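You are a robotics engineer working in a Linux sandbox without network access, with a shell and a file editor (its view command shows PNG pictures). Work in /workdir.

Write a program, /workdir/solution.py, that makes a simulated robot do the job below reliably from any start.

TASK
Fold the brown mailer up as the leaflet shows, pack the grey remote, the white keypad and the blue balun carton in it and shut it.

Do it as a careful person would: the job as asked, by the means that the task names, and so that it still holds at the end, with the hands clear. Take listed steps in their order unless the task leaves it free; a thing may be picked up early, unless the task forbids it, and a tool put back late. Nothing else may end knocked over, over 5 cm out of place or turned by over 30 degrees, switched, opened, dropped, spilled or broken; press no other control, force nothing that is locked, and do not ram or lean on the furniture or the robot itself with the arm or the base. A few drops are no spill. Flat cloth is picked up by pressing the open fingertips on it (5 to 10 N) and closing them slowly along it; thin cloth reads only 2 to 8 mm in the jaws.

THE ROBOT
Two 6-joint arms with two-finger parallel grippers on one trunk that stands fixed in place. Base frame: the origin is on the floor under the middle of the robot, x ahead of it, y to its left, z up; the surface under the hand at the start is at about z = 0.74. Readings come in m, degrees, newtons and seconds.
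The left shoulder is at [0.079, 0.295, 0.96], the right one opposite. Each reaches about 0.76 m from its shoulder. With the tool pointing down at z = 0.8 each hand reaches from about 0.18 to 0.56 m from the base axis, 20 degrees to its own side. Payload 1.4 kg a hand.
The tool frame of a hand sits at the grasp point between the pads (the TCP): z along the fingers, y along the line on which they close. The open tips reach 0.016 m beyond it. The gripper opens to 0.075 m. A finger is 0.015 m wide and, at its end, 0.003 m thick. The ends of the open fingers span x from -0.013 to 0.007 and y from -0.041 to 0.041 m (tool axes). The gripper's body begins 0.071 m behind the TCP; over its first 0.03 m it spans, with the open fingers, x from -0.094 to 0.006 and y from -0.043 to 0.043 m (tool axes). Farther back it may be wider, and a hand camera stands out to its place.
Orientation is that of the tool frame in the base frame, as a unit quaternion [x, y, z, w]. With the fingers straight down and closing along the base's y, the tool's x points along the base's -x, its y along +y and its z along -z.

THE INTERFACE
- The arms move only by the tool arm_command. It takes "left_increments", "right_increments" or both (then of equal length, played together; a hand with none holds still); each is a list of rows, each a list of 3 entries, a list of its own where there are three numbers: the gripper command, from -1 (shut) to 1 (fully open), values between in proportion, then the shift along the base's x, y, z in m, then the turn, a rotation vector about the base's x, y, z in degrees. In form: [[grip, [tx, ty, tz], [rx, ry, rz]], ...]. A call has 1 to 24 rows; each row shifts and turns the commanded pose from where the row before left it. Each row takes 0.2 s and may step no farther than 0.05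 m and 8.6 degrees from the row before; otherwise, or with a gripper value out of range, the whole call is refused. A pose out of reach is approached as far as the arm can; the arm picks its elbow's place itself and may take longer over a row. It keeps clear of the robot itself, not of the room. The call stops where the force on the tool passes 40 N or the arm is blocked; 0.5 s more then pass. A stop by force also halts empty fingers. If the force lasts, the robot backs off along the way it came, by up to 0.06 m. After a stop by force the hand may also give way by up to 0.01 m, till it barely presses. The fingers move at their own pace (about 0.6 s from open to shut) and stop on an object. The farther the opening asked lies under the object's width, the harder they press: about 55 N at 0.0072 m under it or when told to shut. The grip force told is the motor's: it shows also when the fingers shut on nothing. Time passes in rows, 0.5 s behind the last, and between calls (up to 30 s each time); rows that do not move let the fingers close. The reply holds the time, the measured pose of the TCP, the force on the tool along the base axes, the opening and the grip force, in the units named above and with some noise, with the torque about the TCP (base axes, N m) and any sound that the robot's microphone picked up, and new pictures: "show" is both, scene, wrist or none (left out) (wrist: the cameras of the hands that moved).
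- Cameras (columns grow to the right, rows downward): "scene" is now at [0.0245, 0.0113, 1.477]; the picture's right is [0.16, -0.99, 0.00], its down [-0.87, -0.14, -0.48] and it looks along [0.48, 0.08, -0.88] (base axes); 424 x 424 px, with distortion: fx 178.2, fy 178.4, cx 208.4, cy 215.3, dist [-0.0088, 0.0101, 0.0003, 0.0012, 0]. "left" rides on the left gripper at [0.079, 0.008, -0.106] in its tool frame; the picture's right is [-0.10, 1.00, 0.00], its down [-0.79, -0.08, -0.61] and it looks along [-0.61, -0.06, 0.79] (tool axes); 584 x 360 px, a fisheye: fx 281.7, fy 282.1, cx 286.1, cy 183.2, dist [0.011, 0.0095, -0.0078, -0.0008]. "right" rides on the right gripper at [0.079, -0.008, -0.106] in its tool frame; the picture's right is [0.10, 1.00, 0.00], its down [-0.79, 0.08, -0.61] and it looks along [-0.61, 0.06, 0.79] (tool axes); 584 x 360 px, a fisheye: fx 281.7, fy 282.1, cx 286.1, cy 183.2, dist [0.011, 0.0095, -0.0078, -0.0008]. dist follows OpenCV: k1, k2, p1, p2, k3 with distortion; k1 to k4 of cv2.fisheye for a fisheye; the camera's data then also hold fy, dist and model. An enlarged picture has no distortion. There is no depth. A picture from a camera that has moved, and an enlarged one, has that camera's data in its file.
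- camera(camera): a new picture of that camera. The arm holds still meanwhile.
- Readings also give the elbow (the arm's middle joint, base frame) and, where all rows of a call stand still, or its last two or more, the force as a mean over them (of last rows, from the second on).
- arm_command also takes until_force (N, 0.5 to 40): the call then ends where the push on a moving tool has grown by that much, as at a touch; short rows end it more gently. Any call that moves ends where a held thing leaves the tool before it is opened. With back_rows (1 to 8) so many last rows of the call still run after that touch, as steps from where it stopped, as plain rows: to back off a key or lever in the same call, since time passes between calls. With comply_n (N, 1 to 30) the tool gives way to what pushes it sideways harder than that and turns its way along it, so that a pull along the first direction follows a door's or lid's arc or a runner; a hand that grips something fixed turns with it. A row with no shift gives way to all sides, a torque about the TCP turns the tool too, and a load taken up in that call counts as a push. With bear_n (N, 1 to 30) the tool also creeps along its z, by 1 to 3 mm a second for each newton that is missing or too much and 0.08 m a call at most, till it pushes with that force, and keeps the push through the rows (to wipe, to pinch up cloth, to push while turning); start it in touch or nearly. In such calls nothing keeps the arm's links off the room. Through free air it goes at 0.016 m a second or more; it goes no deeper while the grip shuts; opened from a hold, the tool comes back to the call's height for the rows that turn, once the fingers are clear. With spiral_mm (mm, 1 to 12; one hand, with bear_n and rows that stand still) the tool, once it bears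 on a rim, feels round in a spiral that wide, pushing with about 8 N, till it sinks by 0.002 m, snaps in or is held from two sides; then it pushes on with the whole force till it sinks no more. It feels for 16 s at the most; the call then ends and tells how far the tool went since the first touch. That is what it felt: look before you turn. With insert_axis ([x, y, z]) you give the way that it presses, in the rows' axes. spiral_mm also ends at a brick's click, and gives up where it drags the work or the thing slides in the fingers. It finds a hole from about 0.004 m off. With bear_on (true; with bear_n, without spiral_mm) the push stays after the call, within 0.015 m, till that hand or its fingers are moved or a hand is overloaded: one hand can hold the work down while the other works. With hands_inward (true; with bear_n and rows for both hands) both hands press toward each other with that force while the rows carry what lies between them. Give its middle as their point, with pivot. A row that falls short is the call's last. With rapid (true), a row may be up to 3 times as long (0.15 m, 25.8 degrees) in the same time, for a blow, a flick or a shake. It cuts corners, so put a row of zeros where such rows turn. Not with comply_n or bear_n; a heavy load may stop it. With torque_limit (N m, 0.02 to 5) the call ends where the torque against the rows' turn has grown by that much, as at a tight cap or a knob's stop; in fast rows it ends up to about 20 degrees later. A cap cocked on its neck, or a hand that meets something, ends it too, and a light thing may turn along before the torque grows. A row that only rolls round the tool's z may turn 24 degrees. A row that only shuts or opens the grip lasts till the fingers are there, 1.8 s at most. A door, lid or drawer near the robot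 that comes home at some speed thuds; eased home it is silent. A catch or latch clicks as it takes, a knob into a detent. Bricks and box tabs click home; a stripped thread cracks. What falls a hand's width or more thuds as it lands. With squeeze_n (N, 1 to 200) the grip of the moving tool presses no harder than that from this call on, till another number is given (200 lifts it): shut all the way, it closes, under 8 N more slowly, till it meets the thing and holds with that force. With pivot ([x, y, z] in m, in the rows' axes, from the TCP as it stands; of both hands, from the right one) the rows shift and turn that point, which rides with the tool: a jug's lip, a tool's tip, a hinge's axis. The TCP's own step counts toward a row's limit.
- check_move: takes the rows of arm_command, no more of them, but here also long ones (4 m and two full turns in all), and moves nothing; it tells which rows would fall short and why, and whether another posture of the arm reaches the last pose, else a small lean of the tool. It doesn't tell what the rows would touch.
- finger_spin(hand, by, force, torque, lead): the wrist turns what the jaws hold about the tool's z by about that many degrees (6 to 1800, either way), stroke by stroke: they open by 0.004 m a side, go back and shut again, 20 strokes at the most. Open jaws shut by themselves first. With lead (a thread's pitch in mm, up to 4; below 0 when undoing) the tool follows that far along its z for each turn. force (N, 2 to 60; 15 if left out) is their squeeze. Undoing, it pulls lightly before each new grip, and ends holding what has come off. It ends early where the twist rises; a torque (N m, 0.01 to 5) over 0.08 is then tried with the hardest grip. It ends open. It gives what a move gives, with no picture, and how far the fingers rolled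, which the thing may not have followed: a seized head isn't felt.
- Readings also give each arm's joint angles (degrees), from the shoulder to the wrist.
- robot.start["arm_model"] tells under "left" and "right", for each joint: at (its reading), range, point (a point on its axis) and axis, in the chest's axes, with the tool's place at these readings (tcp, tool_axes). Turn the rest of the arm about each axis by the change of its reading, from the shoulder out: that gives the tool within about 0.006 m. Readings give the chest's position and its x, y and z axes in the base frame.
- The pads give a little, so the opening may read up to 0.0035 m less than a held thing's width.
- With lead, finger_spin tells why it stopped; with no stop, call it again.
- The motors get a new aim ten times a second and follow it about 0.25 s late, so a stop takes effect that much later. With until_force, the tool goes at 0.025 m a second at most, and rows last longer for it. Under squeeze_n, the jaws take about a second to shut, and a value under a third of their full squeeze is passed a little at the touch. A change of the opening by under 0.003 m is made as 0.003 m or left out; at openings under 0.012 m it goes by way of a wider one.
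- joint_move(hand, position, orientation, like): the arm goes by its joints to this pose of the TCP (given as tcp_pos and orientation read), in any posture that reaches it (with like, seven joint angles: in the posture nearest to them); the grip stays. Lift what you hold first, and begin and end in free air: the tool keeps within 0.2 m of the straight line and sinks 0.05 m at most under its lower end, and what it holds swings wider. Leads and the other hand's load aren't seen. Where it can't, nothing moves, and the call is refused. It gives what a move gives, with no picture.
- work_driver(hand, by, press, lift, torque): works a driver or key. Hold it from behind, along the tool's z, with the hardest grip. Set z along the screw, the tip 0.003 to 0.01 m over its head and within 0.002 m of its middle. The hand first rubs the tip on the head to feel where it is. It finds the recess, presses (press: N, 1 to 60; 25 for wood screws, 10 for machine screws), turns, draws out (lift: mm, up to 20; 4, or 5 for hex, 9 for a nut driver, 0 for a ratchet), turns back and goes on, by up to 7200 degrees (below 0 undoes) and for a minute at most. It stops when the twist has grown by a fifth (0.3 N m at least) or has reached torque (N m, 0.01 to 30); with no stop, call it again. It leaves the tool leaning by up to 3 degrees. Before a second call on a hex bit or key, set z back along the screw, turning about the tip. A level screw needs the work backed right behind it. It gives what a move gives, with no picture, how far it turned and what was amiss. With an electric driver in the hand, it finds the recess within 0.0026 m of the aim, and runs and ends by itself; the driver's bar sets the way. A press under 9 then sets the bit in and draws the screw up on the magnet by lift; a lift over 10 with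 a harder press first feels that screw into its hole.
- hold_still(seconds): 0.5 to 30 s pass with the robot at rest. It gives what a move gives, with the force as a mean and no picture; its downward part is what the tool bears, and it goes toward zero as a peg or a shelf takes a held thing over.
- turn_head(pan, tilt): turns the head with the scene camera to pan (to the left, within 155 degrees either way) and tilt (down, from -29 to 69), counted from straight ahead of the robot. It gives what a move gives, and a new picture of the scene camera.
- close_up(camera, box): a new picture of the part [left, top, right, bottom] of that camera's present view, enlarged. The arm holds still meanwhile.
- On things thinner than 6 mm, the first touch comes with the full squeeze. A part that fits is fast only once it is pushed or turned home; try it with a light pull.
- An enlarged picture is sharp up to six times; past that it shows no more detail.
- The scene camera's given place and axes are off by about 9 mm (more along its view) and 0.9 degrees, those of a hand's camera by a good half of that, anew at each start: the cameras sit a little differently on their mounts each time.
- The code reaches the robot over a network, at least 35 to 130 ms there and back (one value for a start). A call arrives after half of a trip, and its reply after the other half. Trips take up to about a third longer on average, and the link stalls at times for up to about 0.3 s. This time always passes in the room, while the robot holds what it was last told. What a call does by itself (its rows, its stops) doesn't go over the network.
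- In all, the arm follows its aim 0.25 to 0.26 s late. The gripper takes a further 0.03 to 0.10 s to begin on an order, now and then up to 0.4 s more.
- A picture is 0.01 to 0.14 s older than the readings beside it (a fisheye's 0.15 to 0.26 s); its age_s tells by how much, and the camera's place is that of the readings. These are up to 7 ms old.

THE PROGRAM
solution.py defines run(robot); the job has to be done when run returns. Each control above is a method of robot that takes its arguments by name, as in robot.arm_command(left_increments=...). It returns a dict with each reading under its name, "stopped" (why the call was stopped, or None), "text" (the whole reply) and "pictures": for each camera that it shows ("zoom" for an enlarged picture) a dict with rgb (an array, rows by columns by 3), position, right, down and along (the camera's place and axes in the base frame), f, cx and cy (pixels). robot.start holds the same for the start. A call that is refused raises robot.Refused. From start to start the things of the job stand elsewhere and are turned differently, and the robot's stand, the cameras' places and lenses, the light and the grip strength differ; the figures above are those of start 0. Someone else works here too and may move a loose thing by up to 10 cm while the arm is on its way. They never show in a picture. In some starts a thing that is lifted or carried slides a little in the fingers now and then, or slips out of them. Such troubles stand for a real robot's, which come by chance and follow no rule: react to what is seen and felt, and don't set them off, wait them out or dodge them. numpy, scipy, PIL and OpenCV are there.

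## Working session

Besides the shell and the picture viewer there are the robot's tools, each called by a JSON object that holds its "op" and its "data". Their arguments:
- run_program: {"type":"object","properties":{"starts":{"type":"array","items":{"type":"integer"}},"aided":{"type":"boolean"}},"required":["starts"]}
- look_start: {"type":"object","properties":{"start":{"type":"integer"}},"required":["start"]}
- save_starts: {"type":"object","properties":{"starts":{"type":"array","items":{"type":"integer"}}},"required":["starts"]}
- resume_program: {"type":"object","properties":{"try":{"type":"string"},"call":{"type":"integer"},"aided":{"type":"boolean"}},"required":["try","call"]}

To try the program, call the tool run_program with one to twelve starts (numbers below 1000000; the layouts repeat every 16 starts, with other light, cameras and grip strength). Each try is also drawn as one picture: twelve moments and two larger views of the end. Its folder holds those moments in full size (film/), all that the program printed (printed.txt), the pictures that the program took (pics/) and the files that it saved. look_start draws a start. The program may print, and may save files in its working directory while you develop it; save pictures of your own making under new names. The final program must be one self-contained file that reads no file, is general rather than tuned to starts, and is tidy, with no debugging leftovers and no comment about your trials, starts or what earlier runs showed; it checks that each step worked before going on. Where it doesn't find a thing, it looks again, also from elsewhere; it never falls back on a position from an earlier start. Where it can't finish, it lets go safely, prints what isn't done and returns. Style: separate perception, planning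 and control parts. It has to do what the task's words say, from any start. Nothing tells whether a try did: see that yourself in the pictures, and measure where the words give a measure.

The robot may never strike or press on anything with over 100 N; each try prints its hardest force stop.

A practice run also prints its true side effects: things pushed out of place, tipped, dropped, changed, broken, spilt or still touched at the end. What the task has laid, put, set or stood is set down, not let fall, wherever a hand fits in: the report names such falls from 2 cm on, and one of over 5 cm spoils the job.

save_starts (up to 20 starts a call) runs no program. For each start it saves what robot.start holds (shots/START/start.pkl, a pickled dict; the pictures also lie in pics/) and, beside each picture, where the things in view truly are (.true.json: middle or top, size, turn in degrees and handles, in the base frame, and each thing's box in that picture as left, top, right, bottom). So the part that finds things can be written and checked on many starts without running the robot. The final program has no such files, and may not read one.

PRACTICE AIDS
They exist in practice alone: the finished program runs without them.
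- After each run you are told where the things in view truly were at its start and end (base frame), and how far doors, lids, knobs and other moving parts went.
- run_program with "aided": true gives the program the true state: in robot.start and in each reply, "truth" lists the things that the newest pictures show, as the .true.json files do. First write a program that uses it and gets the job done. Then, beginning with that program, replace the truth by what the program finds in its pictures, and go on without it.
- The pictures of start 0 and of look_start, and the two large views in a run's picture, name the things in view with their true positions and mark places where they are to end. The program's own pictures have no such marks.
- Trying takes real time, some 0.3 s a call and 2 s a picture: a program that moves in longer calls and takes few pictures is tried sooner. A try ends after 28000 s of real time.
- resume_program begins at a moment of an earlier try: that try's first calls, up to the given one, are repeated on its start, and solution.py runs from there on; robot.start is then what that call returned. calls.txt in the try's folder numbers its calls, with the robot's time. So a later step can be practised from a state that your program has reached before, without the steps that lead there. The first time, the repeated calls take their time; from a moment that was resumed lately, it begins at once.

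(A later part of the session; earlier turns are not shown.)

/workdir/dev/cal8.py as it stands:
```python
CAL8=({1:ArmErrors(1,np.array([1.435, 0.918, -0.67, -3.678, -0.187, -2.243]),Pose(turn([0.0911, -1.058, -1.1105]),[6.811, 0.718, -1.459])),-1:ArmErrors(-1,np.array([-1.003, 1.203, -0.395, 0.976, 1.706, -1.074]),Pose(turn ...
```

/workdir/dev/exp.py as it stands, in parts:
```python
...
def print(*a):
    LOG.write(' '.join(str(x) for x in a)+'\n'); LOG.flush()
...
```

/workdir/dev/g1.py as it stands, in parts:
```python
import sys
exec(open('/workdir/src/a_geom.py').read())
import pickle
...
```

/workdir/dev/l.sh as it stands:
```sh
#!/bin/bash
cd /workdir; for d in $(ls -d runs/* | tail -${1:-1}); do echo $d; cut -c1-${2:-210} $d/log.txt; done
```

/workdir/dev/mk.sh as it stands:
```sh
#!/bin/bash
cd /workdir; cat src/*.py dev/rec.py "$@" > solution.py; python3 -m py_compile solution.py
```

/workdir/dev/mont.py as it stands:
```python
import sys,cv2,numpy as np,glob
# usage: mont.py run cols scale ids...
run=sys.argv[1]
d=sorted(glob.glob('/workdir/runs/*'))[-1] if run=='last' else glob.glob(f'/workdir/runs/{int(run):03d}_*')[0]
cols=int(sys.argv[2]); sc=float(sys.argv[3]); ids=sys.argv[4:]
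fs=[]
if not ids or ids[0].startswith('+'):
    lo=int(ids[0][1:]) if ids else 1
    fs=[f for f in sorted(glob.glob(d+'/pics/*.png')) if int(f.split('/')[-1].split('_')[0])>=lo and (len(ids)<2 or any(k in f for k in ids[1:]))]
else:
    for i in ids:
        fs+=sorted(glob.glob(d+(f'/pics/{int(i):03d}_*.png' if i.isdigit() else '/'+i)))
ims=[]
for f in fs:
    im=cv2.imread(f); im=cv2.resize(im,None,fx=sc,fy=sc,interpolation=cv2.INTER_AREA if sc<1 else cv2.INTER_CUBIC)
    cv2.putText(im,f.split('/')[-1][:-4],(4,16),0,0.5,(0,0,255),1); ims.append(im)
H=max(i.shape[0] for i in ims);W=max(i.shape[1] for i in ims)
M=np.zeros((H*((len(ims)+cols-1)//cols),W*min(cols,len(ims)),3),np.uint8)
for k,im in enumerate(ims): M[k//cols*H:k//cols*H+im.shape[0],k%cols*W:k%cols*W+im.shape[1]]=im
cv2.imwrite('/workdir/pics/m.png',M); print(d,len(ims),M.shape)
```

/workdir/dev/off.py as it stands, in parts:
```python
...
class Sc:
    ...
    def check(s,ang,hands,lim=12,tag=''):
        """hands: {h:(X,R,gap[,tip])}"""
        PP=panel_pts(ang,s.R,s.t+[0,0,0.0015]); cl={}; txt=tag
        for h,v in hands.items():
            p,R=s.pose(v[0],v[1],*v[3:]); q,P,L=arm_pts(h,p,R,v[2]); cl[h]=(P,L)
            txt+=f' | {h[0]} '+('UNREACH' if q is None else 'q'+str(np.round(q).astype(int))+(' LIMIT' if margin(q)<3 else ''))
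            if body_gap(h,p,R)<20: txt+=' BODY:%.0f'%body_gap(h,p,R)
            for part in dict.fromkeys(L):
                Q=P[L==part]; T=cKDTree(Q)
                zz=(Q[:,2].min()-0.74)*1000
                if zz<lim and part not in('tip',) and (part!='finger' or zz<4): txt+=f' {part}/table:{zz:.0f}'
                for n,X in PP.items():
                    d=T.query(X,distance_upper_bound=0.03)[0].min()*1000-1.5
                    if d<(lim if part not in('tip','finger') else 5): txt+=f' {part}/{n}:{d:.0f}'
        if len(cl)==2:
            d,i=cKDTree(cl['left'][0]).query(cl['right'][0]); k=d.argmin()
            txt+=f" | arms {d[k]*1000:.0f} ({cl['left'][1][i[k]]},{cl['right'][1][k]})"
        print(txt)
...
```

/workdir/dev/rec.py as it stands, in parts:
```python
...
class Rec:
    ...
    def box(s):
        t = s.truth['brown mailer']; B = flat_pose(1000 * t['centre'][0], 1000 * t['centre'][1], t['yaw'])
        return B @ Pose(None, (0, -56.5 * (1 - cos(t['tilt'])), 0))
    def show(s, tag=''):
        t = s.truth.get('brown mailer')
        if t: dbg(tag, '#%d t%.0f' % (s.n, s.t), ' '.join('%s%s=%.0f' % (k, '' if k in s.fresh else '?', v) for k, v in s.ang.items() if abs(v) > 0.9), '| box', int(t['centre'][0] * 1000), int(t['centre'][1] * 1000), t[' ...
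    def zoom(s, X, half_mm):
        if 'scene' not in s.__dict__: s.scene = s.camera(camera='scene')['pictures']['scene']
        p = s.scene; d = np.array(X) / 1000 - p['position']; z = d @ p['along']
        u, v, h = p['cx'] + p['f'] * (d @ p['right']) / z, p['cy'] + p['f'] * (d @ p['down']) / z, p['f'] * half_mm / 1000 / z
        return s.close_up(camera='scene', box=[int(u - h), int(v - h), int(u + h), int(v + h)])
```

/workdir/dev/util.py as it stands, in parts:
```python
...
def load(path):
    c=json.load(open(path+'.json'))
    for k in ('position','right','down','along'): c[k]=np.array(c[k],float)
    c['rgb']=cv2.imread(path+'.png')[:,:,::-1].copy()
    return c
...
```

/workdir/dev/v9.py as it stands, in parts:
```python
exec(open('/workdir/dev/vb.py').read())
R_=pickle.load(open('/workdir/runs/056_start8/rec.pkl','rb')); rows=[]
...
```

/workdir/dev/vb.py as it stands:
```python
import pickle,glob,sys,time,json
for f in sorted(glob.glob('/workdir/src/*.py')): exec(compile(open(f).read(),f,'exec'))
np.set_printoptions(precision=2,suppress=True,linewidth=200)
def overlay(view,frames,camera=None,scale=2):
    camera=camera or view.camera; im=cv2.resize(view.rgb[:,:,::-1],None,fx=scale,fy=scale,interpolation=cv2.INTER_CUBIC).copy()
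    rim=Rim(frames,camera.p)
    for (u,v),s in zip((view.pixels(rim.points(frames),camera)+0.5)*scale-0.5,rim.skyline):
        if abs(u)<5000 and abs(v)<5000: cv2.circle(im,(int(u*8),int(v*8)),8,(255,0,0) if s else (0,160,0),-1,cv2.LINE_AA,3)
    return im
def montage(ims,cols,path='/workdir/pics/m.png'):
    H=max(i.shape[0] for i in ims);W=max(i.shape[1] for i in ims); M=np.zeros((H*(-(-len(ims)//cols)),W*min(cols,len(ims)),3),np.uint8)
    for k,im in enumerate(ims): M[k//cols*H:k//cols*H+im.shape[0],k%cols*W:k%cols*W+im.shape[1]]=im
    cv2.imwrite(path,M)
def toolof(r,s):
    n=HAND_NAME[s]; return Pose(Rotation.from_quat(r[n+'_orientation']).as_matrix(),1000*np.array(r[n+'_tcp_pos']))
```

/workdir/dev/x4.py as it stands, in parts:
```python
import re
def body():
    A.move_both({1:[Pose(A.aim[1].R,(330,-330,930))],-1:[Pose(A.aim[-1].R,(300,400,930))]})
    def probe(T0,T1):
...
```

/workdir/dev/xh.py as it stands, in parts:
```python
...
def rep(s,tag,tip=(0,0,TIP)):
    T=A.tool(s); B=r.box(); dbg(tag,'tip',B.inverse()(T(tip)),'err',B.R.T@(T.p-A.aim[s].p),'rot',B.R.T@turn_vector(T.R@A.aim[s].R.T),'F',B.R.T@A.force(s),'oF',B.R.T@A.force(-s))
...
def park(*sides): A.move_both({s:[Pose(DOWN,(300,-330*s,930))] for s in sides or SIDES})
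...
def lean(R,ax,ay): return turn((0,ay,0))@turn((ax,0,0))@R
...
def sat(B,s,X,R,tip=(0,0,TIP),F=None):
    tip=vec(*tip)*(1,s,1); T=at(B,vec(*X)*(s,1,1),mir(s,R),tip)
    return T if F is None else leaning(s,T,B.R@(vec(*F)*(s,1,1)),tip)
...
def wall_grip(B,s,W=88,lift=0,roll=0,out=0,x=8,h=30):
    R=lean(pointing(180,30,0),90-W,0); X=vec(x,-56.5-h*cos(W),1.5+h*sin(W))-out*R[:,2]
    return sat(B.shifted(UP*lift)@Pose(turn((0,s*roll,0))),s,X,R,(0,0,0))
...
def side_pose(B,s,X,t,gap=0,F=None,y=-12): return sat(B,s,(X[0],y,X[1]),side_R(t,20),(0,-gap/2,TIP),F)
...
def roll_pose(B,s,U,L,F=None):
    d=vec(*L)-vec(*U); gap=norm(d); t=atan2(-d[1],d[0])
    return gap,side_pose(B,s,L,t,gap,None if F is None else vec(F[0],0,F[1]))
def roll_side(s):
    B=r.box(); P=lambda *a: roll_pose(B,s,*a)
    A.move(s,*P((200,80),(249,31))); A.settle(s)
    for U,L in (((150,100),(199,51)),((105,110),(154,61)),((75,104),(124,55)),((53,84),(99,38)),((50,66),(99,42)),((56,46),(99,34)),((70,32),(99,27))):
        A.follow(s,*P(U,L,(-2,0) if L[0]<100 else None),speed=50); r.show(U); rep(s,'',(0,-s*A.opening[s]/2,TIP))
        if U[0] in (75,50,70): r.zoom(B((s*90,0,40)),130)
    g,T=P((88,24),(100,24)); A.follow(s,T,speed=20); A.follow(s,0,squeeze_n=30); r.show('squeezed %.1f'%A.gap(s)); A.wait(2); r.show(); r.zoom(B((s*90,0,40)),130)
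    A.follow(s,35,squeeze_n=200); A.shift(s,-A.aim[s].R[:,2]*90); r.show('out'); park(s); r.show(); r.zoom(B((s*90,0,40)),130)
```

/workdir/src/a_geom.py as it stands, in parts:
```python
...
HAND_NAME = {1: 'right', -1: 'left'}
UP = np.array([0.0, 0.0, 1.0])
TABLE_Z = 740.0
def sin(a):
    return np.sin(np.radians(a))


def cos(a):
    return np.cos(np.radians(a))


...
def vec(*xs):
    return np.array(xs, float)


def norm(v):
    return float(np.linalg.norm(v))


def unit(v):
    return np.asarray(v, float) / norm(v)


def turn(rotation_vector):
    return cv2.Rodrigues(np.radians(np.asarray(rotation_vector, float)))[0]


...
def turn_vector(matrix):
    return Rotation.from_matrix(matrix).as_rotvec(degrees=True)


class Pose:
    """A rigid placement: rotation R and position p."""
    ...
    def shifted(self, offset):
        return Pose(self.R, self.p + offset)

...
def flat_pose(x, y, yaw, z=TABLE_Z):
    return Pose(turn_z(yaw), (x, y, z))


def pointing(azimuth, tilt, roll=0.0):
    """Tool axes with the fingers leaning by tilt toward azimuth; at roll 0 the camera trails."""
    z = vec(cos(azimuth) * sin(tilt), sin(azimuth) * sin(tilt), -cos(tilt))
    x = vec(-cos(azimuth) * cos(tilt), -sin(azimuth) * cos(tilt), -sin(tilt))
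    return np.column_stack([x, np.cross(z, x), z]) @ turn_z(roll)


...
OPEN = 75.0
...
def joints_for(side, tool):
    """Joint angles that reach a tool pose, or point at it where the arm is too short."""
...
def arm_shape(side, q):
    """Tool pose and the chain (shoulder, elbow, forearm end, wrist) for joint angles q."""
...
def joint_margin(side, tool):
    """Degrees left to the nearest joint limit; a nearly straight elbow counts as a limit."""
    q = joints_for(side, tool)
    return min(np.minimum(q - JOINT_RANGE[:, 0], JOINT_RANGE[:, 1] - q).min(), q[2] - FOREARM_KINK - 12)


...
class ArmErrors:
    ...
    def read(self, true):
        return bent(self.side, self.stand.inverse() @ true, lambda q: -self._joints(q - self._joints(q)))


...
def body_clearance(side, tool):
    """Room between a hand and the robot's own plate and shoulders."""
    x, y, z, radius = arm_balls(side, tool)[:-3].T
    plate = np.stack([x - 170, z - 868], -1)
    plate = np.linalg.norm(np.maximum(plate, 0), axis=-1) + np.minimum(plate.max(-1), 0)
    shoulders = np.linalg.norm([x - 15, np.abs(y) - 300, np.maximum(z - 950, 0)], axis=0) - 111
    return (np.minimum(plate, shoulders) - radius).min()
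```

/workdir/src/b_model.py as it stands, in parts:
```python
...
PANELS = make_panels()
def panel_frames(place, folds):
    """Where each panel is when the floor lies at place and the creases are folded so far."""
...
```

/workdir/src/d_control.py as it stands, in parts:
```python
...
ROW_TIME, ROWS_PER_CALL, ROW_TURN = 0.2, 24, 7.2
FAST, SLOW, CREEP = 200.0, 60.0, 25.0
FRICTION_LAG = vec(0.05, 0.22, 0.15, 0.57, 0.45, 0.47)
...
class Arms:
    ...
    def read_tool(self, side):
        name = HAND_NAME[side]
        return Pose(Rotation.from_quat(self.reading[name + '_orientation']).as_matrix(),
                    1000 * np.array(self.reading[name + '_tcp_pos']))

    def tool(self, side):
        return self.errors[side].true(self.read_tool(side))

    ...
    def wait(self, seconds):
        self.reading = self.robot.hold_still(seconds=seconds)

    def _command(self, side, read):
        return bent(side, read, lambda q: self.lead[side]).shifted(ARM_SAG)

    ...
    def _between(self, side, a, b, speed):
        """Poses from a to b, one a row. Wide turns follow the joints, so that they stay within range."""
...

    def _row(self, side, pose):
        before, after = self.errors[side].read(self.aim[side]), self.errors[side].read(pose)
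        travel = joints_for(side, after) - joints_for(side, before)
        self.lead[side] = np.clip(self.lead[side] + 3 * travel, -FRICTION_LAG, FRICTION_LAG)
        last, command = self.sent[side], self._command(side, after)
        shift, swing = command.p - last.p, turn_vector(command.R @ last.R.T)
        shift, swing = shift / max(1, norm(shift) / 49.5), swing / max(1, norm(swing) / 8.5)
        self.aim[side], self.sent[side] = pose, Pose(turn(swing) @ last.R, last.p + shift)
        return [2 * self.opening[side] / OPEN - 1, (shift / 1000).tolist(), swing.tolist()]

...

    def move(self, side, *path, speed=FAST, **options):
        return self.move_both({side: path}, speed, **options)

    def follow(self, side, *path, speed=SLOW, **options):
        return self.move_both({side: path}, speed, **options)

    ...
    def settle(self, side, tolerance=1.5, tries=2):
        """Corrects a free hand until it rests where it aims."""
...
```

View /workdir/pics/m.png

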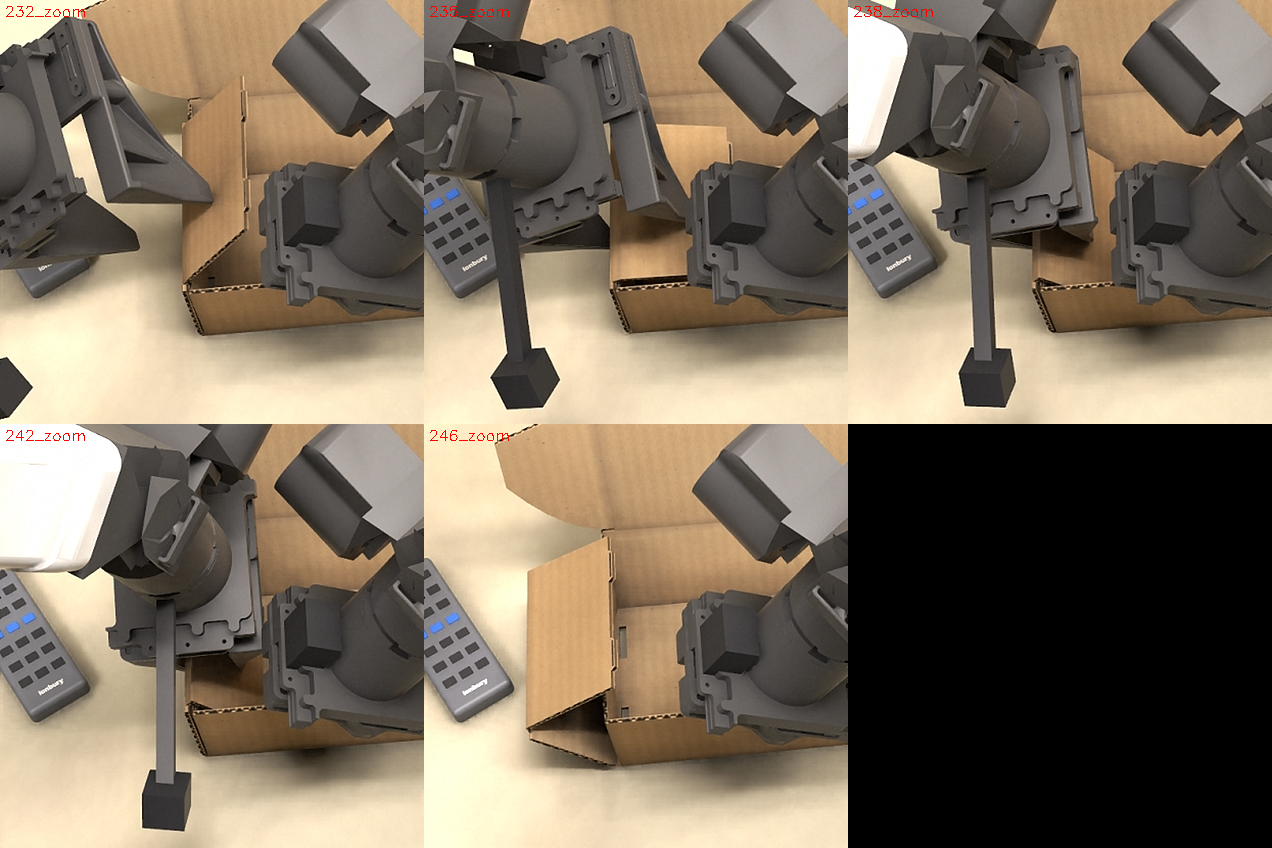

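```bash
cd /workdir; python3 - <<'EOF'
import pickle
c=pickle.load(open('runs/058_start8/rec.pkl','rb'))
for k in c:
    if k['n'] in (13,19):
        print({a:b for a,b in k['r'].items() if not a.startswith(('left_','right_','chest'))}); print(k['kw'])
EOF
cat runs/058_start8/calls.txt | tail -24 | tr '\n' ';'
```

```text
{'stopped': 'stopped in row 2 (left hand): the held thing left the tool; the commanded pose is now the measured one', 'time_s': 355.4, "left joints allow a turn about the tool's z of": [40.0, -80.0], 'head pan, tilt': [-6.9, 61.4], 'stopped in row 2 (left hand)': 'the held thing left the tool; the commanded pose is now the measured one'}
{'show': 'none', 'left_increments': [[-0.21525658829001804, [0.00012091863770257305, 0.0025403561802040285, -0.0054992016408702965], [2.8825767638342605, -0.10539913125649444, 0.029374312704228748]], [-0.21525658829001804, [0.00010860050352204098, 0.0025570836281782762, -0.005502844612189961], [2.8847668907202055, -0.10358274075934049, 0.02769675780966804]]]}
{'stopped': None, 'time_s': 362.8, 'left hand out of reach, approached as far as the arm can': "row 1 (row 1: the arm can't take that pose from this posture; short by 0.0 m and 4.0 degrees)", "left joints allow a turn about the tool's z of": [10.0, -80.0], 'head pan, tilt': [-6.9, 61.4]}
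{'show': 'none', 'left_increments': [[-0.06666666666666665, [0, 0, 0], [0, 0, 0]]], 'squeeze_n': 200}
180 340.2 s arm_command;181 341.8 s hold_still;182 342.9 s hold_still;183 344.1 s arm_command;184 345.2 s hold_still;185 346.9 s arm_command;186 348.5 s arm_command;187 349.9 s arm_command;188 349.9 s camera;189 350.0 s close_up;190 351.4 s arm_command;191 352.6 s arm_command;192 352.6 s close_up;193 353.6 s arm_command;194 355.4 s arm_command;195 355.4 s close_up;196 357.0 s arm_command;197 357.9 s arm_command;198 360.5 s hold_still;199 360.6 s close_up;200 362.8 s arm_command;201 364.3 s arm_command;202 366.5 s arm_command;203 366.5 s close_up;
```

```bash
cd /workdir; cat > dev/ck.py <<'EOF'
"""clearance check on true poses with the src model"""
exec(open('/workdir/dev/vb.py').read())
from scipy.spatial import cKDTree
np.set_printoptions(precision=0,suppress=True,linewidth=200)
def grip_pts(gap):
    P=[];L=[]
    for z in np.r_[16:-73:-4]:
        xl=np.interp(-z,[-16,40,57,72],[-6,-55,-95,-95]); th=np.interp(-z,[-16,0,20,40,60,72],[2,5,10,17,24.5,27])
        for x in np.linspace(xl,6,max(3,int((6-xl)/5))):
            for s in (-1,1):
                for y in (0,th*np.interp(x,(-95,-20,6),(0.4,1,1))): P.append((x,s*(gap/2+y),z)); L.append('tip' if z>-6 else 'finger')
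    for x in np.linspace(-95,6,15):
        for y in np.linspace(-43,43,13):
            for z in (-72,-87): P.append((x,y,z)); L.append('rail')
    for a in range(0,360,20):
        for z in range(-90,-150,-10): P.append((-45+30*cos(a),30*sin(a),z)); L.append('motor')
    for x in range(-15,75,8):
        for y in (-8,8):
            for z in (-118,-132): P.append((x,y,z)); L.append('camarm')
    for x in (68,82,98):
        for y in (-20,0,20):
            for z in (-100,-120,-135): P.append((x,y,z)); L.append('cam')
    return np.array(P,float),np.array(L)
SPH=Rotation.random(120,random_state=0).apply([0,0,1])
def arm_pts(s,T,gap):
    q=joints_for(s,T); ch=arm_shape(s,q)[1]; P,L=grip_pts(gap); P=T(P)
    across=vec(-sin(s*q[0]),cos(s*q[0]),0); x0=np.cross(across,unit(ch[3]-ch[2]))
    ex=[ch[3]+42*SPH,ch[3]-35*x0+35*SPH,ch[2]+45*SPH]+[ch[2]+(ch[1]-ch[2])*t+40*SPH for t in np.linspace(0.15,1,7)]
    return q,np.vstack([P]+ex),np.r_[L,['wrist']*360,['fore']*840]
_C={}
for n,(_,_,_,pts) in PANELS.items():
    lo,hi=pts.min(0),pts.max(0)
    g=np.array([(x,y) for x in np.arange(lo[0],hi[0],4) for y in np.arange(lo[1],hi[1],4) if cv2.pointPolygonTest(pts.astype(np.float32),(float(x),float(y)),False)>=0])
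    g=np.vstack([g]+[np.linspace(a,b,int(norm(b-a)/3)+2) for a,b in zip(pts,np.roll(pts,-1,0))]); _C[n]=np.c_[g,np.full(len(g),1.5)]
def nm(n): return n if isinstance(n,str) else n[0].replace(' ','')+'RL'[n[1]<0]
def F(**k):
    out={}
    for n in PANELS:
        for key in (nm(n),nm(n)[:-1] if not isinstance(n,str) else None,'ear' if 'ear' in nm(n) else None):
            if key in k: out[n]=k[key]; break
    return out
def check(B,folds,hands,lim=12,tag=''):
    PP={n:f(_C[n]) for n,f in panel_frames(B,folds).items()}; cl={}; txt=str(tag)
    for s,(gap,T) in hands.items():
        q,P,L=arm_pts(s,T,gap); cl[s]=(P,L)
        txt+=' | %s q%s'%('RL'[s<0],np.round(q).astype(int))+(' LIMIT' if joint_margin(s,T)<4 else '')
        if body_clearance(s,T)<25: txt+=' BODY:%.0f'%body_clearance(s,T)
        for part in dict.fromkeys(L):
            Q=P[L==part]; K=cKDTree(Q); zz=Q[:,2].min()-TABLE_Z
            if zz<lim and part!='tip' and (part!='finger' or zz<4): txt+=f' {part}/table:{zz:.0f}'
            for n,X in PP.items():
                d=K.query(X,distance_upper_bound=30)[0].min()-1.5
                if d<(lim if part not in('tip','finger') else 5): txt+=f' {part}/{nm(n)}:{d:.0f}'
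    if len(cl)==2:
        d,i=cKDTree(cl[-1][0]).query(cl[1][0]); k=d.argmin()
        txt+=f" | arms {d[k]:.0f} ({cl[-1][1][i[k]]},{cl[1][1][k]})"
    print(txt)
EOF
cat > dev/t8.py <<'EOF'
exec(open('/workdir/dev/ck.py').read()); exec(open('/workdir/dev/xh.py').read())
B=flat_pose(400,-10,-90); s=-1
for x in (8,40,55):
  for U,L,f in (((50,66),(99,42),F(outerL=90,topL=62,innerL=36)),((70,32),(99,27),F(outerL=90,topL=70,innerL=80)),((88,24),(100,24),F(outerL=90,topL=90,innerL=90))):
    check(B,{**F(front=88,back=85,ear=88),**f},{s:roll_pose(B,s,U,L),-s:(2,wall_grip(B,-s,88,x=x))},tag=x)
EOF
python3 dev/t8.py
```

```text
8 | L q[ 27  24 125   2  77  35] tip/frontearL:1 tip/outerL:-1 tip/innerL:-1 | R q[ 41  32 117   9  69 -46] tip/front:-0 finger/front:-0 | arms 16 (finger,finger)
8 | L q[ 32  29 117  12  93  33] tip/frontearL:1 tip/outerL:-1 tip/innerL:0 finger/outerL:3 | R q[ 41  32 117   9  69 -46] tip/front:-0 finger/front:-0 | arms 14 (rail,finger)
8 | L q[ 35  32 111  20 101  33] tip/frontearL:2 tip/outerL:0 tip/innerL:2 finger/frontearL:2 finger/backearL:4 finger/outerL:0 finger/topL:0 finger/innerL:2 | R q[ 41  32 117   9  69 -46] tip/front:-0 finger/front:-0 | arms 10 (rail,finger)
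40 | L q[ 27  24 125   2  77  35] tip/frontearL:1 tip/outerL:-1 tip/innerL:-1 | R q[ 37  29 122   9  67 -50] tip/front:-0 finger/front:-0 | arms 47 (finger,finger)
40 | L q[ 32  29 117  12  93  33] tip/frontearL:1 tip/outerL:-1 tip/innerL:0 finger/outerL:3 | R q[ 37  29 122   9  67 -50] tip/front:-0 finger/front:-0 | arms 45 (rail,finger)
40 | L q[ 35  32 111  20 101  33] tip/frontearL:2 tip/outerL:0 tip/innerL:2 finger/frontearL:2 finger/backearL:4 finger/outerL:0 finger/topL:0 finger/innerL:2 | R q[ 37  29 122   9  67 -50] tip/front:-0 finger/front:-0 | arms 39 (rail,finger)
55 | L q[ 27  24 125   2  77  35] tip/frontearL:1 tip/outerL:-1 tip/innerL:-1 | R q[ 34  27 124   9  67 -52] tip/front:-0 finger/front:-0 | arms 61 (finger,finger)
55 | L q[ 32  29 117  12  93  33] tip/frontearL:1 tip/outerL:-1 tip/innerL:0 finger/outerL:3 | R q[ 34  27 124   9  67 -52] tip/front:-0 finger/front:-0 | arms 60 (rail,finger)
55 | L q[ 35  32 111  20 101  33] tip/frontearL:2 tip/outerL:0 tip/innerL:2 finger/frontearL:2 finger/backearL:4 finger/outerL:0 finger/topL:0 finger/innerL:2 | R q[ 34  27 124   9  67 -52] tip/front:-0 finger/front:-0 | arms 54 (rail,finger)
```

```bash
cd /workdir; python3 - <<'EOF'
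p='/workdir/src/d_control.py'; s=open(p).read()
a=s.index('    def _row(self'); b=s.index('    def move(self')
s=s[:a]+'''    def _steps(self, side, path, speed):
        """Pose and opening for each row of a path of poses; a plain number in it sets the opening from there on."""
        steps, at, opening = [], self.aim[side], self.opening[side]
        for item in path:
            if isinstance(item, Pose):
                steps, at = steps + [(pose, opening) for pose in self._between(side, at, item, speed)], item
            else:
                opening = float(item)
        return steps if isinstance(path[-1], Pose) else steps + [(at, opening)]

    def _row(self, side, pose, opening):
        shift = swing = np.zeros(3)
        if pose is not self.aim[side]:
            before, after = self.errors[side].read(self.aim[side]), self.errors[side].read(pose)
            travel = joints_for(side, after) - joints_for(side, before)
            self.lead[side] = np.clip(self.lead[side] + 3 * travel, -FRICTION_LAG, FRICTION_LAG)
            last, command = self.sent[side], self._command(side, after)
            shift, swing = command.p - last.p, turn_vector(command.R @ last.R.T)
            shift, swing = shift / max(1, norm(shift) / 49.5), swing / max(1, norm(swing) / 8.5)
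            self.aim[side], self.sent[side] = pose, Pose(turn(swing) @ last.R, last.p + shift)
        self.opening[side] = opening
        return [2 * opening / OPEN - 1, (shift / 1000).tolist(), swing.tolist()]

    def move_both(self, paths, speed=FAST, holding=False, **options):
        """Plays a path for each hand. True where they ran to their end. Card that slides off a finger is no
        reason to stop, unless the hand is holding something."""
        steps = {s: self._steps(s, path, speed) for s, path in paths.items()}
        length, done = max(len(own) for own in steps.values()), 0
        steps = {s: own + own[-1:] * (length - len(own)) for s, own in steps.items()}
        while done < length:
            rows = {HAND_NAME[s] + '_increments': [self._row(s, *step) for step in own[done:done + ROWS_PER_CALL]]
                    for s, own in steps.items()}
            self.reading = self.robot.arm_command(show='none', **rows, **options)
            stop = self.reading['stopped']
            if not stop:
                done += ROWS_PER_CALL
                continue
            for side in steps:
                self.aim[side], self.sent[side] = self.tool(side), self.read_tool(side)
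            slip = re.search(r'row (\\d+).*left the tool', stop)
            if holding or not slip:
                return False
            done += max(1, min(int(slip.group(1)), length - done - 1))
        return True

'''+s[b:]
open(p,'w').write(s)
p='/workdir/src/a_geom.py'; s=open(p).read(); open(p,'w').write('import re\n\n'+s)
EOF
cat >> dev/xh.py <<'EOF'
def wall_grip(B,s,W=88,lift=0,roll=0,out=0,x=45,h=30):
    R=lean(pointing(180,30,0),90-W,0); X=vec(x,-56.5-h*cos(W),1.5+h*sin(W))-out*R[:,2]
    return sat(B.shifted(UP*lift)@Pose(turn((0,s*roll,0))),s,X,R,(0,0,0))
def roll_side(s):
    B=r.box(); P=lambda *a: roll_pose(B,s,*a)
    A.move(s,*P((200,80),(249,31))); A.settle(s)
    for U,L in (((150,100),(199,51)),((105,110),(154,61)),((75,104),(124,55)),((53,84),(99,38)),((50,66),(99,42)),((56,46),(99,34)),((70,32),(99,27))):
        A.follow(s,*P(U,L,(-2,0) if L[0]<100 else None),speed=50); r.show(U)
    g,T=P((88,28),(100,28)); A.follow(s,T,speed=20); A.follow(s,0,squeeze_n=20); r.show('squeezed %.1f'%A.gap(s)); A.wait(1); r.show()
    for k in range(4):
        A.shift(s,-UP*5,speed=15); r.show('down %.1f'%A.gap(s)); rep(s,'')
        if A.gap(s)<12: break
    A.follow(s,0,squeeze_n=200); A.wait(2); r.show('hard %.1f'%A.gap(s)); r.zoom(B((s*90,0,40)),130)
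    A.follow(s,35,squeeze_n=200); A.shift(s,-A.aim[s].R[:,2]*90); r.show('out'); park(s); r.show(); r.zoom(B((s*90,0,40)),130)
EOF
cat > dev/x5.py <<'EOF'
def body():
    r.show('start'); B=r.box(); A.follow(1,20); A.follow(1,wall_grip(B,1,86)); A.follow(1,0); A.follow(1,wall_grip(B,1,89)); roll_side(-1)
EOF
dev/mk.sh dev/cal8.py dev/xh.py dev/x5.py
```

```text
(no output)
```

{"op": "resume_program", "data": {"try": "057_start8", "call": 181, "aided": true}}

```text
start 8: the program ran to its end; ended at 379 s after 31 calls; force stops 0; side effects: spares box front is still touched; picture: runs/059_start8/film.png
truly, at the start (base frame, m): brown mailer middle [0.404, -0.056, 0.741], turned -81.0 degrees; grey remote middle [0.433, 0.285, 0.748], turned -63.0 degrees; brown mailer inside top [0.408, -0.055, 0.743], turned -81.0 degrees; white keypad middle [0.31, -0.368, 0.748], turned 151.0 degrees; blue balun carton middle [0.486, -0.356, 0.748], turned 136.0 degrees; brown mailer left front ear middle [0.298, 0.049, 0.741], turned to -0.0 degrees (shut 90.0, open 0.0); brown mailer right front ear middle [0.334, -0.188, 0.741], turned to -0.0 degrees (shut 90.0, open 0.0); brown mailer left outer wall middle [0.384, 0.075, 0.741], turned to -0.0 degrees (shut 90.0, open 0.0); brown mailer left wall top middle [0.378, 0.111, 0.741], turned to 0.0 degrees (shut 90.0, open 0.0); brown mailer front wall middle [0.315, -0.069, 0.741], turned to 0.0 degrees (shut 90.0, open 0.0); brown mailer right wall top middle [0.429, -0.223, 0.741], turned to 0.0 degrees (shut 90.0, open 0.0); brown mailer right inner wall middle [0.435, -0.259, 0.741], turned to 0.0 degrees (shut 90.0, open 0.0); brown mailer left inner wall middle [0.372, 0.147, 0.741], turned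 to 0.0 degrees (shut 90.0, open 0.0); brown mailer right outer wall middle [0.424, -0.186, 0.741], turned to -0.0 degrees (shut 90.0, open 0.0); brown mailer left back ear middle [0.473, 0.076, 0.741], turned to 0.0 degrees (shut 90.0, open 0.0); brown mailer right back ear middle [0.509, -0.161, 0.741], turned to 0.0 degrees (shut 90.0, open 0.0)
truly, at the end (base frame, m): brown mailer middle [0.399, -0.004, 0.752], turned -90.0 degrees; grey remote middle [0.444, 0.196, 0.748], turned -61.0 degrees; brown mailer inside top [0.403, -0.004, 0.754], turned -90.0 degrees; white keypad middle [0.31, -0.368, 0.748], turned 151.0 degrees; blue balun carton middle [0.486, -0.356, 0.748], turned 136.0 degrees; brown mailer front wall middle [0.341, -0.008, 0.785], turned to 88.3 degrees (shut 90.0, open 0.0); brown mailer right front ear middle [0.367, -0.103, 0.774], turned to 86.8 degrees (shut 90.0, open 0.0); brown mailer right outer wall middle [0.4, -0.135, 0.741], turned to 6.3 degrees (shut 90.0, open 0.0); brown mailer back wall middle [0.464, -0.007, 0.785], turned to 75.4 degrees (shut 90.0, open 0.0); brown mailer right back ear middle [0.457, -0.125, 0.772], turned to 17.6 degrees (shut 90.0, open 0.0); brown mailer right wall top middle [0.4, -0.172, 0.742], turned to 1.2 degrees (shut 90.0, open 0.0); brown mailer left front ear middle [0.366, 0.089, 0.796], turned to 85.8 degrees (shut 90.0, open 0.0); brown mailer right inner wall middle [0.401, -0.208, 0.743], turned to 0.9 degrees (shut 90.0, open 0.0); brown mailer left inner wall middle [0.398, 0.098, 0.838], turned to 72.1 degrees (shut 90.0, open 0.0); brown mailer lid middle [0.482, -0.016, 0.87], turned to 4.0 degrees (shut 90.0, open 0.0); brown mailer left back ear middle [0.439, 0.09, 0.8],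 turned to 82.9 degrees (shut 90.0, open 0.0)
truly, parts that move: brown mailer left front ear turns from 90 (shut) to 0 (open) degrees: -0 at the start, -0 to 90.1 on the way, 85.8 at the end; brown mailer right front ear turns from 90 (shut) to 0 (open) degrees: -0 at the start, -0 to 86.9 on the way, 86.8 at the end; brown mailer left outer wall turns from 90 (shut) to 0 (open) degrees: -0 at the start, -0 to 90.5 on the way, 51.8 at the end; brown mailer left wall top turns from 90 (shut) to 0 (open) degrees: 0 at the start, 0 to 63.4 on the way, 30.6 at the end; brown mailer front wall turns from 90 (shut) to 0 (open) degrees: 0 at the start, 0 to 88.8 on the way, 88.3 at the end; brown mailer right wall top turns from 90 (shut) to 0 (open) degrees: 0 at the start, 0 to 1.2 on the way, 1.2 at the end; brown mailer right inner wall turns from 90 (shut) to 0 (open) degrees: 0 at the start, 0 to 0.9 on the way, 0.9 at the end; brown mailer left inner wall turns from 90 (shut) to 0 (open) degrees: 0 at the start, 0 to 124.2 on the way, 72.1 at the end
```

```bash
cd /workdir; dev/l.sh; python3 dev/mont.py last 3 1 +224 zoom
```

```text
runs/059_start8
start #1 t343 front=88 topL=1 fearR=87 fearL=86 outerL=45 back=72 bearL=83 wingL=6 bearR=17 lid=5 | box 400 -18 -92.0 tilt 1
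(150, 100) #8 t351 front=88 topL=2 fearR=87 fearL=86 outerL=63 back=72 bearL=83 wingL=6 bearR=17 lid?=5 | box 400 -17 -91.0 tilt 1
(105, 110) #9 t353 front=88 innerL=2 topL=4 fearR=87 fearL=89 outerL=85 back=72 bearL=88 wingL=6 bearR=17 lid?=5 | box 400 -17 -91.0 
(75, 104) #10 t354 front=88 innerL=12 topL=22 fearR=87 fearL=90 outerL=90 back=72 bearL=92 wingL=6 bearR=17 lid=5 | box 400 -19 -92.0 
(53, 84) #11 t356 front=88 innerL=13 topL=58 fearR=87 fearL=90 outerL=90 back=72 bearL=98 wingL=6 bearR=17 lid=5 | box 400 -20 -92.0 
(50, 66) #12 t357 front=88 innerL=32 topL=63 fearR=87 fearL=90 outerL=90 back=72 bearL=99 wingL=6 bearR=17 lid=5 | box 401 -22 -92.0 
(56, 46) #13 t358 front=89 innerL=73 topL=50 fearR=87 fearL=90 outerL=90 back=72 bearL=94 wingL=6 bearR=17 lid=5 | box 401 -23 -92.0 
  STOP 14 stopped in row 2 (left hand): the held thing left the tool; the commanded pose is now the 
(70, 32) #15 t361 front=89 innerL=107 topL=38 fearR=87 fearL=90 outerL=90 back=72 bearL=91 wingL=6 bearR=17 lid=5 | box 400 -23 -92.0 
squeezed 28.3 #17 t362 front=89 innerL=110 topL=37 fearR=87 fearL=90 outerL=89 back=72 bearL=89 wingL=6 bearR=17 lid=5 | box 400 -23 -92.0 
 #18 t364 front=89 innerL=110 topL=37 fearR=87 fearL=90 outerL=89 back=73 bearL=89 wingL=6 bearR=17 lid=5 | box 400 -23 -92.0 
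down 28.0 #19 t365 front=89 innerL=111 topL=37 fearR=87 fearL=90 outerL=89 back=73 bearL=89 wingL=6 bearR=17 lid=5 | box 400 -23 -92.0 
 tip [-88.3  -6.5  33.7] err [11.   2.6 10.7] rot [ 0.5 -2.8 -0.6] F [-1.  -5.2 28.9] oF [ 0.4  1.3 -1.5]
down 28.2 #20 t366 front=89 innerL=112 topL=38 fearR=87 fearL=90 outerL=90 back=73 bearL=89 wingL=6 bearR=17 lid=5 | box 400 -23 -92.0 
 tip [-88.9  -6.7  29.5] err [10.4  2.4 11.5] rot [ 0.5 -2.7 -0.4] F [-2.1 -6.3 30.3] oF [ 0.9  0.4 -0.6]
down 28.3 #21 t367 front=89 innerL=113 topL=39 fearR=87 fearL=90 outerL=90 back=73 bearL=89 wingL=6 bearR=18 lid=5 | box 401 -23 -92.0 
 tip [-89.3  -7.6  25.2] err [10.1  2.5 12.1] rot [ 0.5 -2.6 -0.4] F [-0.9 -6.1 32.3] oF [ 0.8  0.  -0.4]
down 28.5 #22 t368 front=89 innerL=114 topL=41 fearR=87 fearL=90 outerL=90 back=74 bearL=89 wingL=6 bearR=18 lid=5 | box 401 -23 -92.0 
 tip [-88.8  -5.9  20.1] err [10.6  4.2 12. ] rot [ 0.8 -2.5 -0.4] F [-3.4 -5.4 31. ] oF [0.3 0.6 0.2]
hard 8.2 #24 t371 front=89 innerL=124 topL=55 fearR=87 fearL=90 outerL=90 back=75 bearL=90 wingL=6 bearR=18 lid=5 | box 401 -23 -92.0 
  STOP 28 stopped in row 7 (left hand): the held thing left the tool; the commanded pose is now the 
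out #29 t377 front=88 innerL=73 topL=31 fearR=87 fearL=89 outerL=81 back=75 bearL=87 outerR=6 wingL=6 bearR=18 lid?=5 | box 399 -3 -89.0 tilt 6
 #30 t379 front=88 innerL=72 topL?=31 fearR=87 fearL=86 outerL=52 back=75 bearL=83 outerR=6 wingL?=6 bearR=18 lid=4 | box 399 -4 -90.0 tilt 6
/workdir/runs/059_start8 2 (424, 848, 3)
```

View /workdir/pics/m.png

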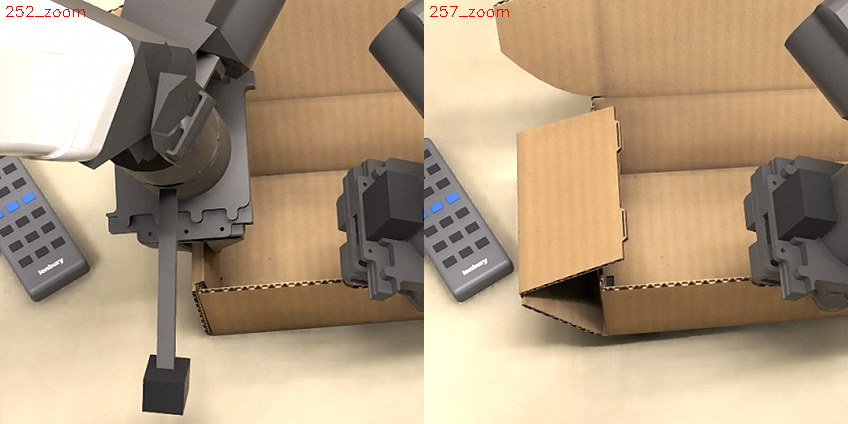

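```bash
cd /workdir; cat >> dev/xh.py <<'EOF'
def back_pose(B,s,th,F=0,r0=118,x=72,more=0):
    az,tilt,d=[np.interp(th,(55,75,100,145),v) for v in ((-22,-28,-25,-20),(58,55,50,45),(8,5,5,5))]; d+=more
    return sat(B,s,(x,56.5+r0*cos(th)+d*sin(th),r0*sin(th)-d*cos(th)),pointing(180-az,tilt,90),F=vec(0,-sin(th),cos(th))*F)
def right_back(s,to=95):
    B=r.box(); P=lambda *a,**k: back_pose(B,s,*a,**k)
    A.move(s,0,P(65,x=200,more=15).shifted(UP*60),P(65,x=180,more=15),P(65,more=15))
    A.follow(s,P(80,2),P(to,2)); r.show('pushed'); A.wait(5); r.show()
    A.follow(s,P(70,more=10),P(70,x=190,more=10),P(70,x=220,more=10).shifted(UP*60),speed=100); r.show('free')
EOF
cat > dev/x5.py <<'EOF'
def body():
    r.show('start'); B=r.box(); A.follow(1,20); A.follow(1,wall_grip(B,1,86)); A.follow(1,0); A.follow(1,wall_grip(B,1,89))
    A.shift(-1,vec(0,40,100),speed=FAST); right_back(-1); A.move(-1,side_pose(B,-1,(250,150),45)); r.show(); roll_side(-1)
EOF
dev/mk.sh dev/cal8.py dev/xh.py dev/x5.py
```

```text
(no output)
```

{"op": "resume_program", "data": {"try": "057_start8", "call": 181, "aided": true}}

```text
start 8: the program ran to its end; ended at 395 s after 38 calls; force stops 0; side effects: spares box front is still touched; picture: runs/060_start8/film.png
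truly, at the start (base frame, m): brown mailer middle [0.404, -0.056, 0.741], turned -81.0 degrees; grey remote middle [0.433, 0.285, 0.748], turned -63.0 degrees; brown mailer inside top [0.408, -0.055, 0.743], turned -81.0 degrees; white keypad middle [0.31, -0.368, 0.748], turned 151.0 degrees; blue balun carton middle [0.486, -0.356, 0.748], turned 136.0 degrees; brown mailer left front ear middle [0.298, 0.049, 0.741], turned to -0.0 degrees (shut 90.0, open 0.0); brown mailer right front ear middle [0.334, -0.188, 0.741], turned to -0.0 degrees (shut 90.0, open 0.0); brown mailer left outer wall middle [0.384, 0.075, 0.741], turned to -0.0 degrees (shut 90.0, open 0.0); brown mailer left wall top middle [0.378, 0.111, 0.741], turned to 0.0 degrees (shut 90.0, open 0.0); brown mailer front wall middle [0.315, -0.069, 0.741], turned to 0.0 degrees (shut 90.0, open 0.0); brown mailer right wall top middle [0.429, -0.223, 0.741], turned to 0.0 degrees (shut 90.0, open 0.0); brown mailer right inner wall middle [0.435, -0.259, 0.741], turned to 0.0 degrees (shut 90.0, open 0.0); brown mailer left inner wall middle [0.372, 0.147, 0.741], turned to 0.0 degrees (shut 90.0, open 0.0); brown mailer right outer wall middle [0.424, -0.186, 0.741], turned to -0.0 degrees (shut 90.0, open 0.0); brown mailer left back ear middle [0.473, 0.076, 0.741], turned to 0.0 degrees (shut 90.0, open 0.0); brown mailer right back ear middle [0.509, -0.161, 0.741], turned to 0.0 degrees (shut 90.0, open 0.0)
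truly, at the end (base frame, m): brown mailer middle [0.4, -0.006, 0.751], turned -90.0 degrees; grey remote middle [0.444, 0.196, 0.748], turned -61.0 degrees; brown mailer inside top [0.404, -0.006, 0.752], turned -90.0 degrees; white keypad middle [0.31, -0.368, 0.748], turned 151.0 degrees; blue balun carton middle [0.486, -0.356, 0.748], turned 136.0 degrees; brown mailer front wall middle [0.343, -0.009, 0.784], turned to 88.2 degrees (shut 90.0, open 0.0); brown mailer right front ear middle [0.367, -0.105, 0.774], turned to 86.8 degrees (shut 90.0, open 0.0); brown mailer right outer wall middle [0.4, -0.138, 0.741], turned to 5.4 degrees (shut 90.0, open 0.0); brown mailer back wall middle [0.465, -0.01, 0.783], turned to 75.4 degrees (shut 90.0, open 0.0); brown mailer right back ear middle [0.457, -0.128, 0.772], turned to 17.6 degrees (shut 90.0, open 0.0); brown mailer right wall top middle [0.4, -0.175, 0.742], turned to 1.0 degrees (shut 90.0, open 0.0); brown mailer left front ear middle [0.368, 0.087, 0.792], turned to 85.8 degrees (shut 90.0, open 0.0); brown mailer right inner wall middle [0.4, -0.211, 0.743], turned to 0.9 degrees (shut 90.0, open 0.0); brown mailer left inner wall middle [0.4, 0.097, 0.834], turned to 72.5 degrees (shut 90.0, open 0.0); brown mailer lid middle [0.483, -0.018, 0.869], turned to 4.2 degrees (shut 90.0, open 0.0); brown mailer left back ear middle [0.441, 0.088, 0.797], turned to 82.9 degrees (shut 90.0, open 0.0)
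truly, parts that move: brown mailer left front ear turns from 90 (shut) to 0 (open) degrees: -0 at the start, -0 to 90.1 on the way, 85.8 at the end; brown mailer right front ear turns from 90 (shut) to 0 (open) degrees: -0 at the start, -0 to 86.9 on the way, 86.8 at the end; brown mailer left outer wall turns from 90 (shut) to 0 (open) degrees: -0 at the start, -0 to 90.5 on the way, 51.8 at the end; brown mailer left wall top turns from 90 (shut) to 0 (open) degrees: 0 at the start, 0 to 62.7 on the way, 30.9 at the end; brown mailer front wall turns from 90 (shut) to 0 (open) degrees: 0 at the start, 0 to 88.7 on the way, 88.2 at the end; brown mailer right wall top turns from 90 (shut) to 0 (open) degrees: 0 at the start, 0 to 1 on the way, 1 at the end; brown mailer right inner wall turns from 90 (shut) to 0 (open) degrees: 0 at the start, 0 to 0.9 on the way, 0.9 at the end; brown mailer left inner wall turns from 90 (shut) to 0 (open) degrees: 0 at the start, 0 to 125.3 on the way, 72.5 at the end
```

```bash
cd /workdir; dev/l.sh; python3 dev/mont.py last 3 1 +224 zoom
```

```text
runs/060_start8
start #1 t343 front=88 topL=1 fearR=87 fearL=86 outerL=45 back=72 bearL=83 wingL=6 bearR=17 lid=5 | box 400 -18 -92.0 tilt 1
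  NOTE 7 left hand out of reach, approached as far as the arm can : row 5 (row 5: joint 4 at its end (1 is at the shoulder); short by 0.018 m and 5.0 degrees)
pushed #8 t352 front=88 topL=1 fearR=87 fearL=86 outerL?=44 back=72 bearL=83 wingL=6 bearR=17 lid=5 | box 400 -17 -91.0 
 #9 t357 front=88 topL=1 fearR=87 fearL=86 outerL?=44 back=72 bearL=83 wingL=6 bearR=17 lid=5 | box 400 -17 -91.0 
  NOTE 10 left hand out of reach, approached as far as the arm can : row 5 (row 5: joint 4 at its end (1 is at the shoulder); short by 0.01 m and 0.0 degrees)
free #10 t359 front=88 topL=1 fearR=87 fearL=86 outerL?=44 back=72 bearL=83 wingL=6 bearR=17 lid=5 | box 400 -17 -91.0 
 #11 t361 front=88 topL=1 fearR=87 fearL=86 outerL=44 back=72 bearL=83 wingL?=6 bearR=17 lid=5 | box 399 -17 -91.0 
(150, 100) #16 t368 front=88 topL=2 fearR=87 fearL=87 outerL=63 back=72 bearL=83 wingL=6 bearR=18 lid?=5 | box 399 -17 -91.0 
(105, 110) #17 t369 front=88 innerL=2 topL=4 fearR=87 fearL=89 outerL=86 back=72 bearL=88 wingL=6 bearR=18 lid?=5 | box 399 -17 -91.0 
(75, 104) #18 t371 front=88 innerL=12 topL=22 fearR=87 fearL=90 outerL=90 back=72 bearL=92 wingL=6 bearR=18 lid=5 | box 400 -20 -92.0 
(53, 84) #19 t372 front=89 innerL=13 topL=58 fearR=87 fearL=90 outerL=90 back=72 bearL=97 wingL=6 bearR=18 lid=5 | box 400 -20 -92.0 
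(50, 66) #20 t374 front=89 innerL=32 topL=63 fearR=87 fearL=90 outerL=90 back=72 bearL=99 wingL=6 bearR=18 lid=5 | box 400 -22 -92.0 
(56, 46) #21 t374 front=89 innerL=73 topL=51 fearR=87 fearL=90 outerL=90 back=72 bearL=95 wingL=6 bearR=18 lid=5 | box 400 -22 -92.0 
  STOP 22 stopped in row 2 (left hand): the held thing left the tool; the commanded pose is now the 
(70, 32) #23 t377 front=89 innerL=107 topL=37 fearR=87 fearL=90 outerL=90 back=72 bearL=91 wingL=6 bearR=18 lid=5 | box 400 -22 -92.0 
squeezed 29.1 #25 t379 front=89 innerL=110 topL=37 fearR=87 fearL=90 outerL=89 back=72 bearL=89 wingL=6 bearR=18 lid=5 | box 400 -22 -92.0 
 #26 t381 front=89 innerL=110 topL=37 fearR=87 fearL=90 outerL=89 back=73 bearL=89 wingL=6 bearR=18 lid=5 | box 400 -22 -92.0 
down 28.6 #27 t382 front=89 innerL=111 topL=37 fearR=87 fearL=90 outerL=89 back=73 bearL=89 wingL=6 bearR=18 lid=5 | box 400 -22 -92.0 
 tip [-88.2 -11.8  32.6] err [9.9 2.9 9.6] rot [ 0.6 -2.3 -0.4] F [-2.7 -5.8 27.5] oF [-0.2  0.7 -1.5]
down 28.6 #28 t383 front=89 innerL=112 topL=38 fearR=87 fearL=90 outerL=90 back=73 bearL=89 wingL=6 bearR=18 lid=5 | box 400 -22 -92.0 
 tip [-88.6 -11.7  28.3] err [ 9.5  3.  10.3] rot [ 0.6 -2.2 -0.4] F [-0.4 -4.5 28.9] oF [ 0.   0.  -0.5]
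down 28.6 #29 t384 front=89 innerL=113 topL=39 fearR=87 fearL=90 outerL=90 back=73 bearL=89 wingL=6 bearR=18 lid=5 | box 400 -22 -92.0 
 tip [-89.2 -11.7  24.1] err [ 8.9  2.9 11. ] rot [ 0.7 -2.1 -0.5] F [-2.9 -5.3 31.2] oF [ 1.1  0.5 -1.3]
down 28.6 #30 t385 front=89 innerL=114 topL=41 fearR=87 fearL=90 outerL=90 back=74 bearL=89 wingL=6 bearR=18 lid=5 | box 400 -22 -92.0 
 tip [-88.6 -10.1  19.7] err [ 9.5  4.4 11.6] rot [ 1.  -2.2 -0.4] F [-1.9 -5.3 31.4] oF [ 0.4  0.9 -0.9]
hard 8.2 #32 t389 front=89 innerL=124 topL=55 fearR=87 fearL=90 outerL=90 back=75 bearL=90 wingL=6 bearR=18 lid=5 | box 401 -22 -92.0 
out #36 t393 front=88 innerL=76 topL=31 fearR=87 fearL=88 outerL=79 back=75 bearL=86 outerR=6 wingL=6 bearR=18 lid?=5 | box 399 -5 -90.0 tilt 6
 #37 t395 front=88 innerL=72 topL?=31 fearR=87 fearL=86 outerL=52 back=75 bearL=83 outerR=5 wingL?=6 bearR=18 lid=4 | box 400 -6 -90.0 tilt 5
/workdir/runs/060_start8 2 (424, 848, 3)
```

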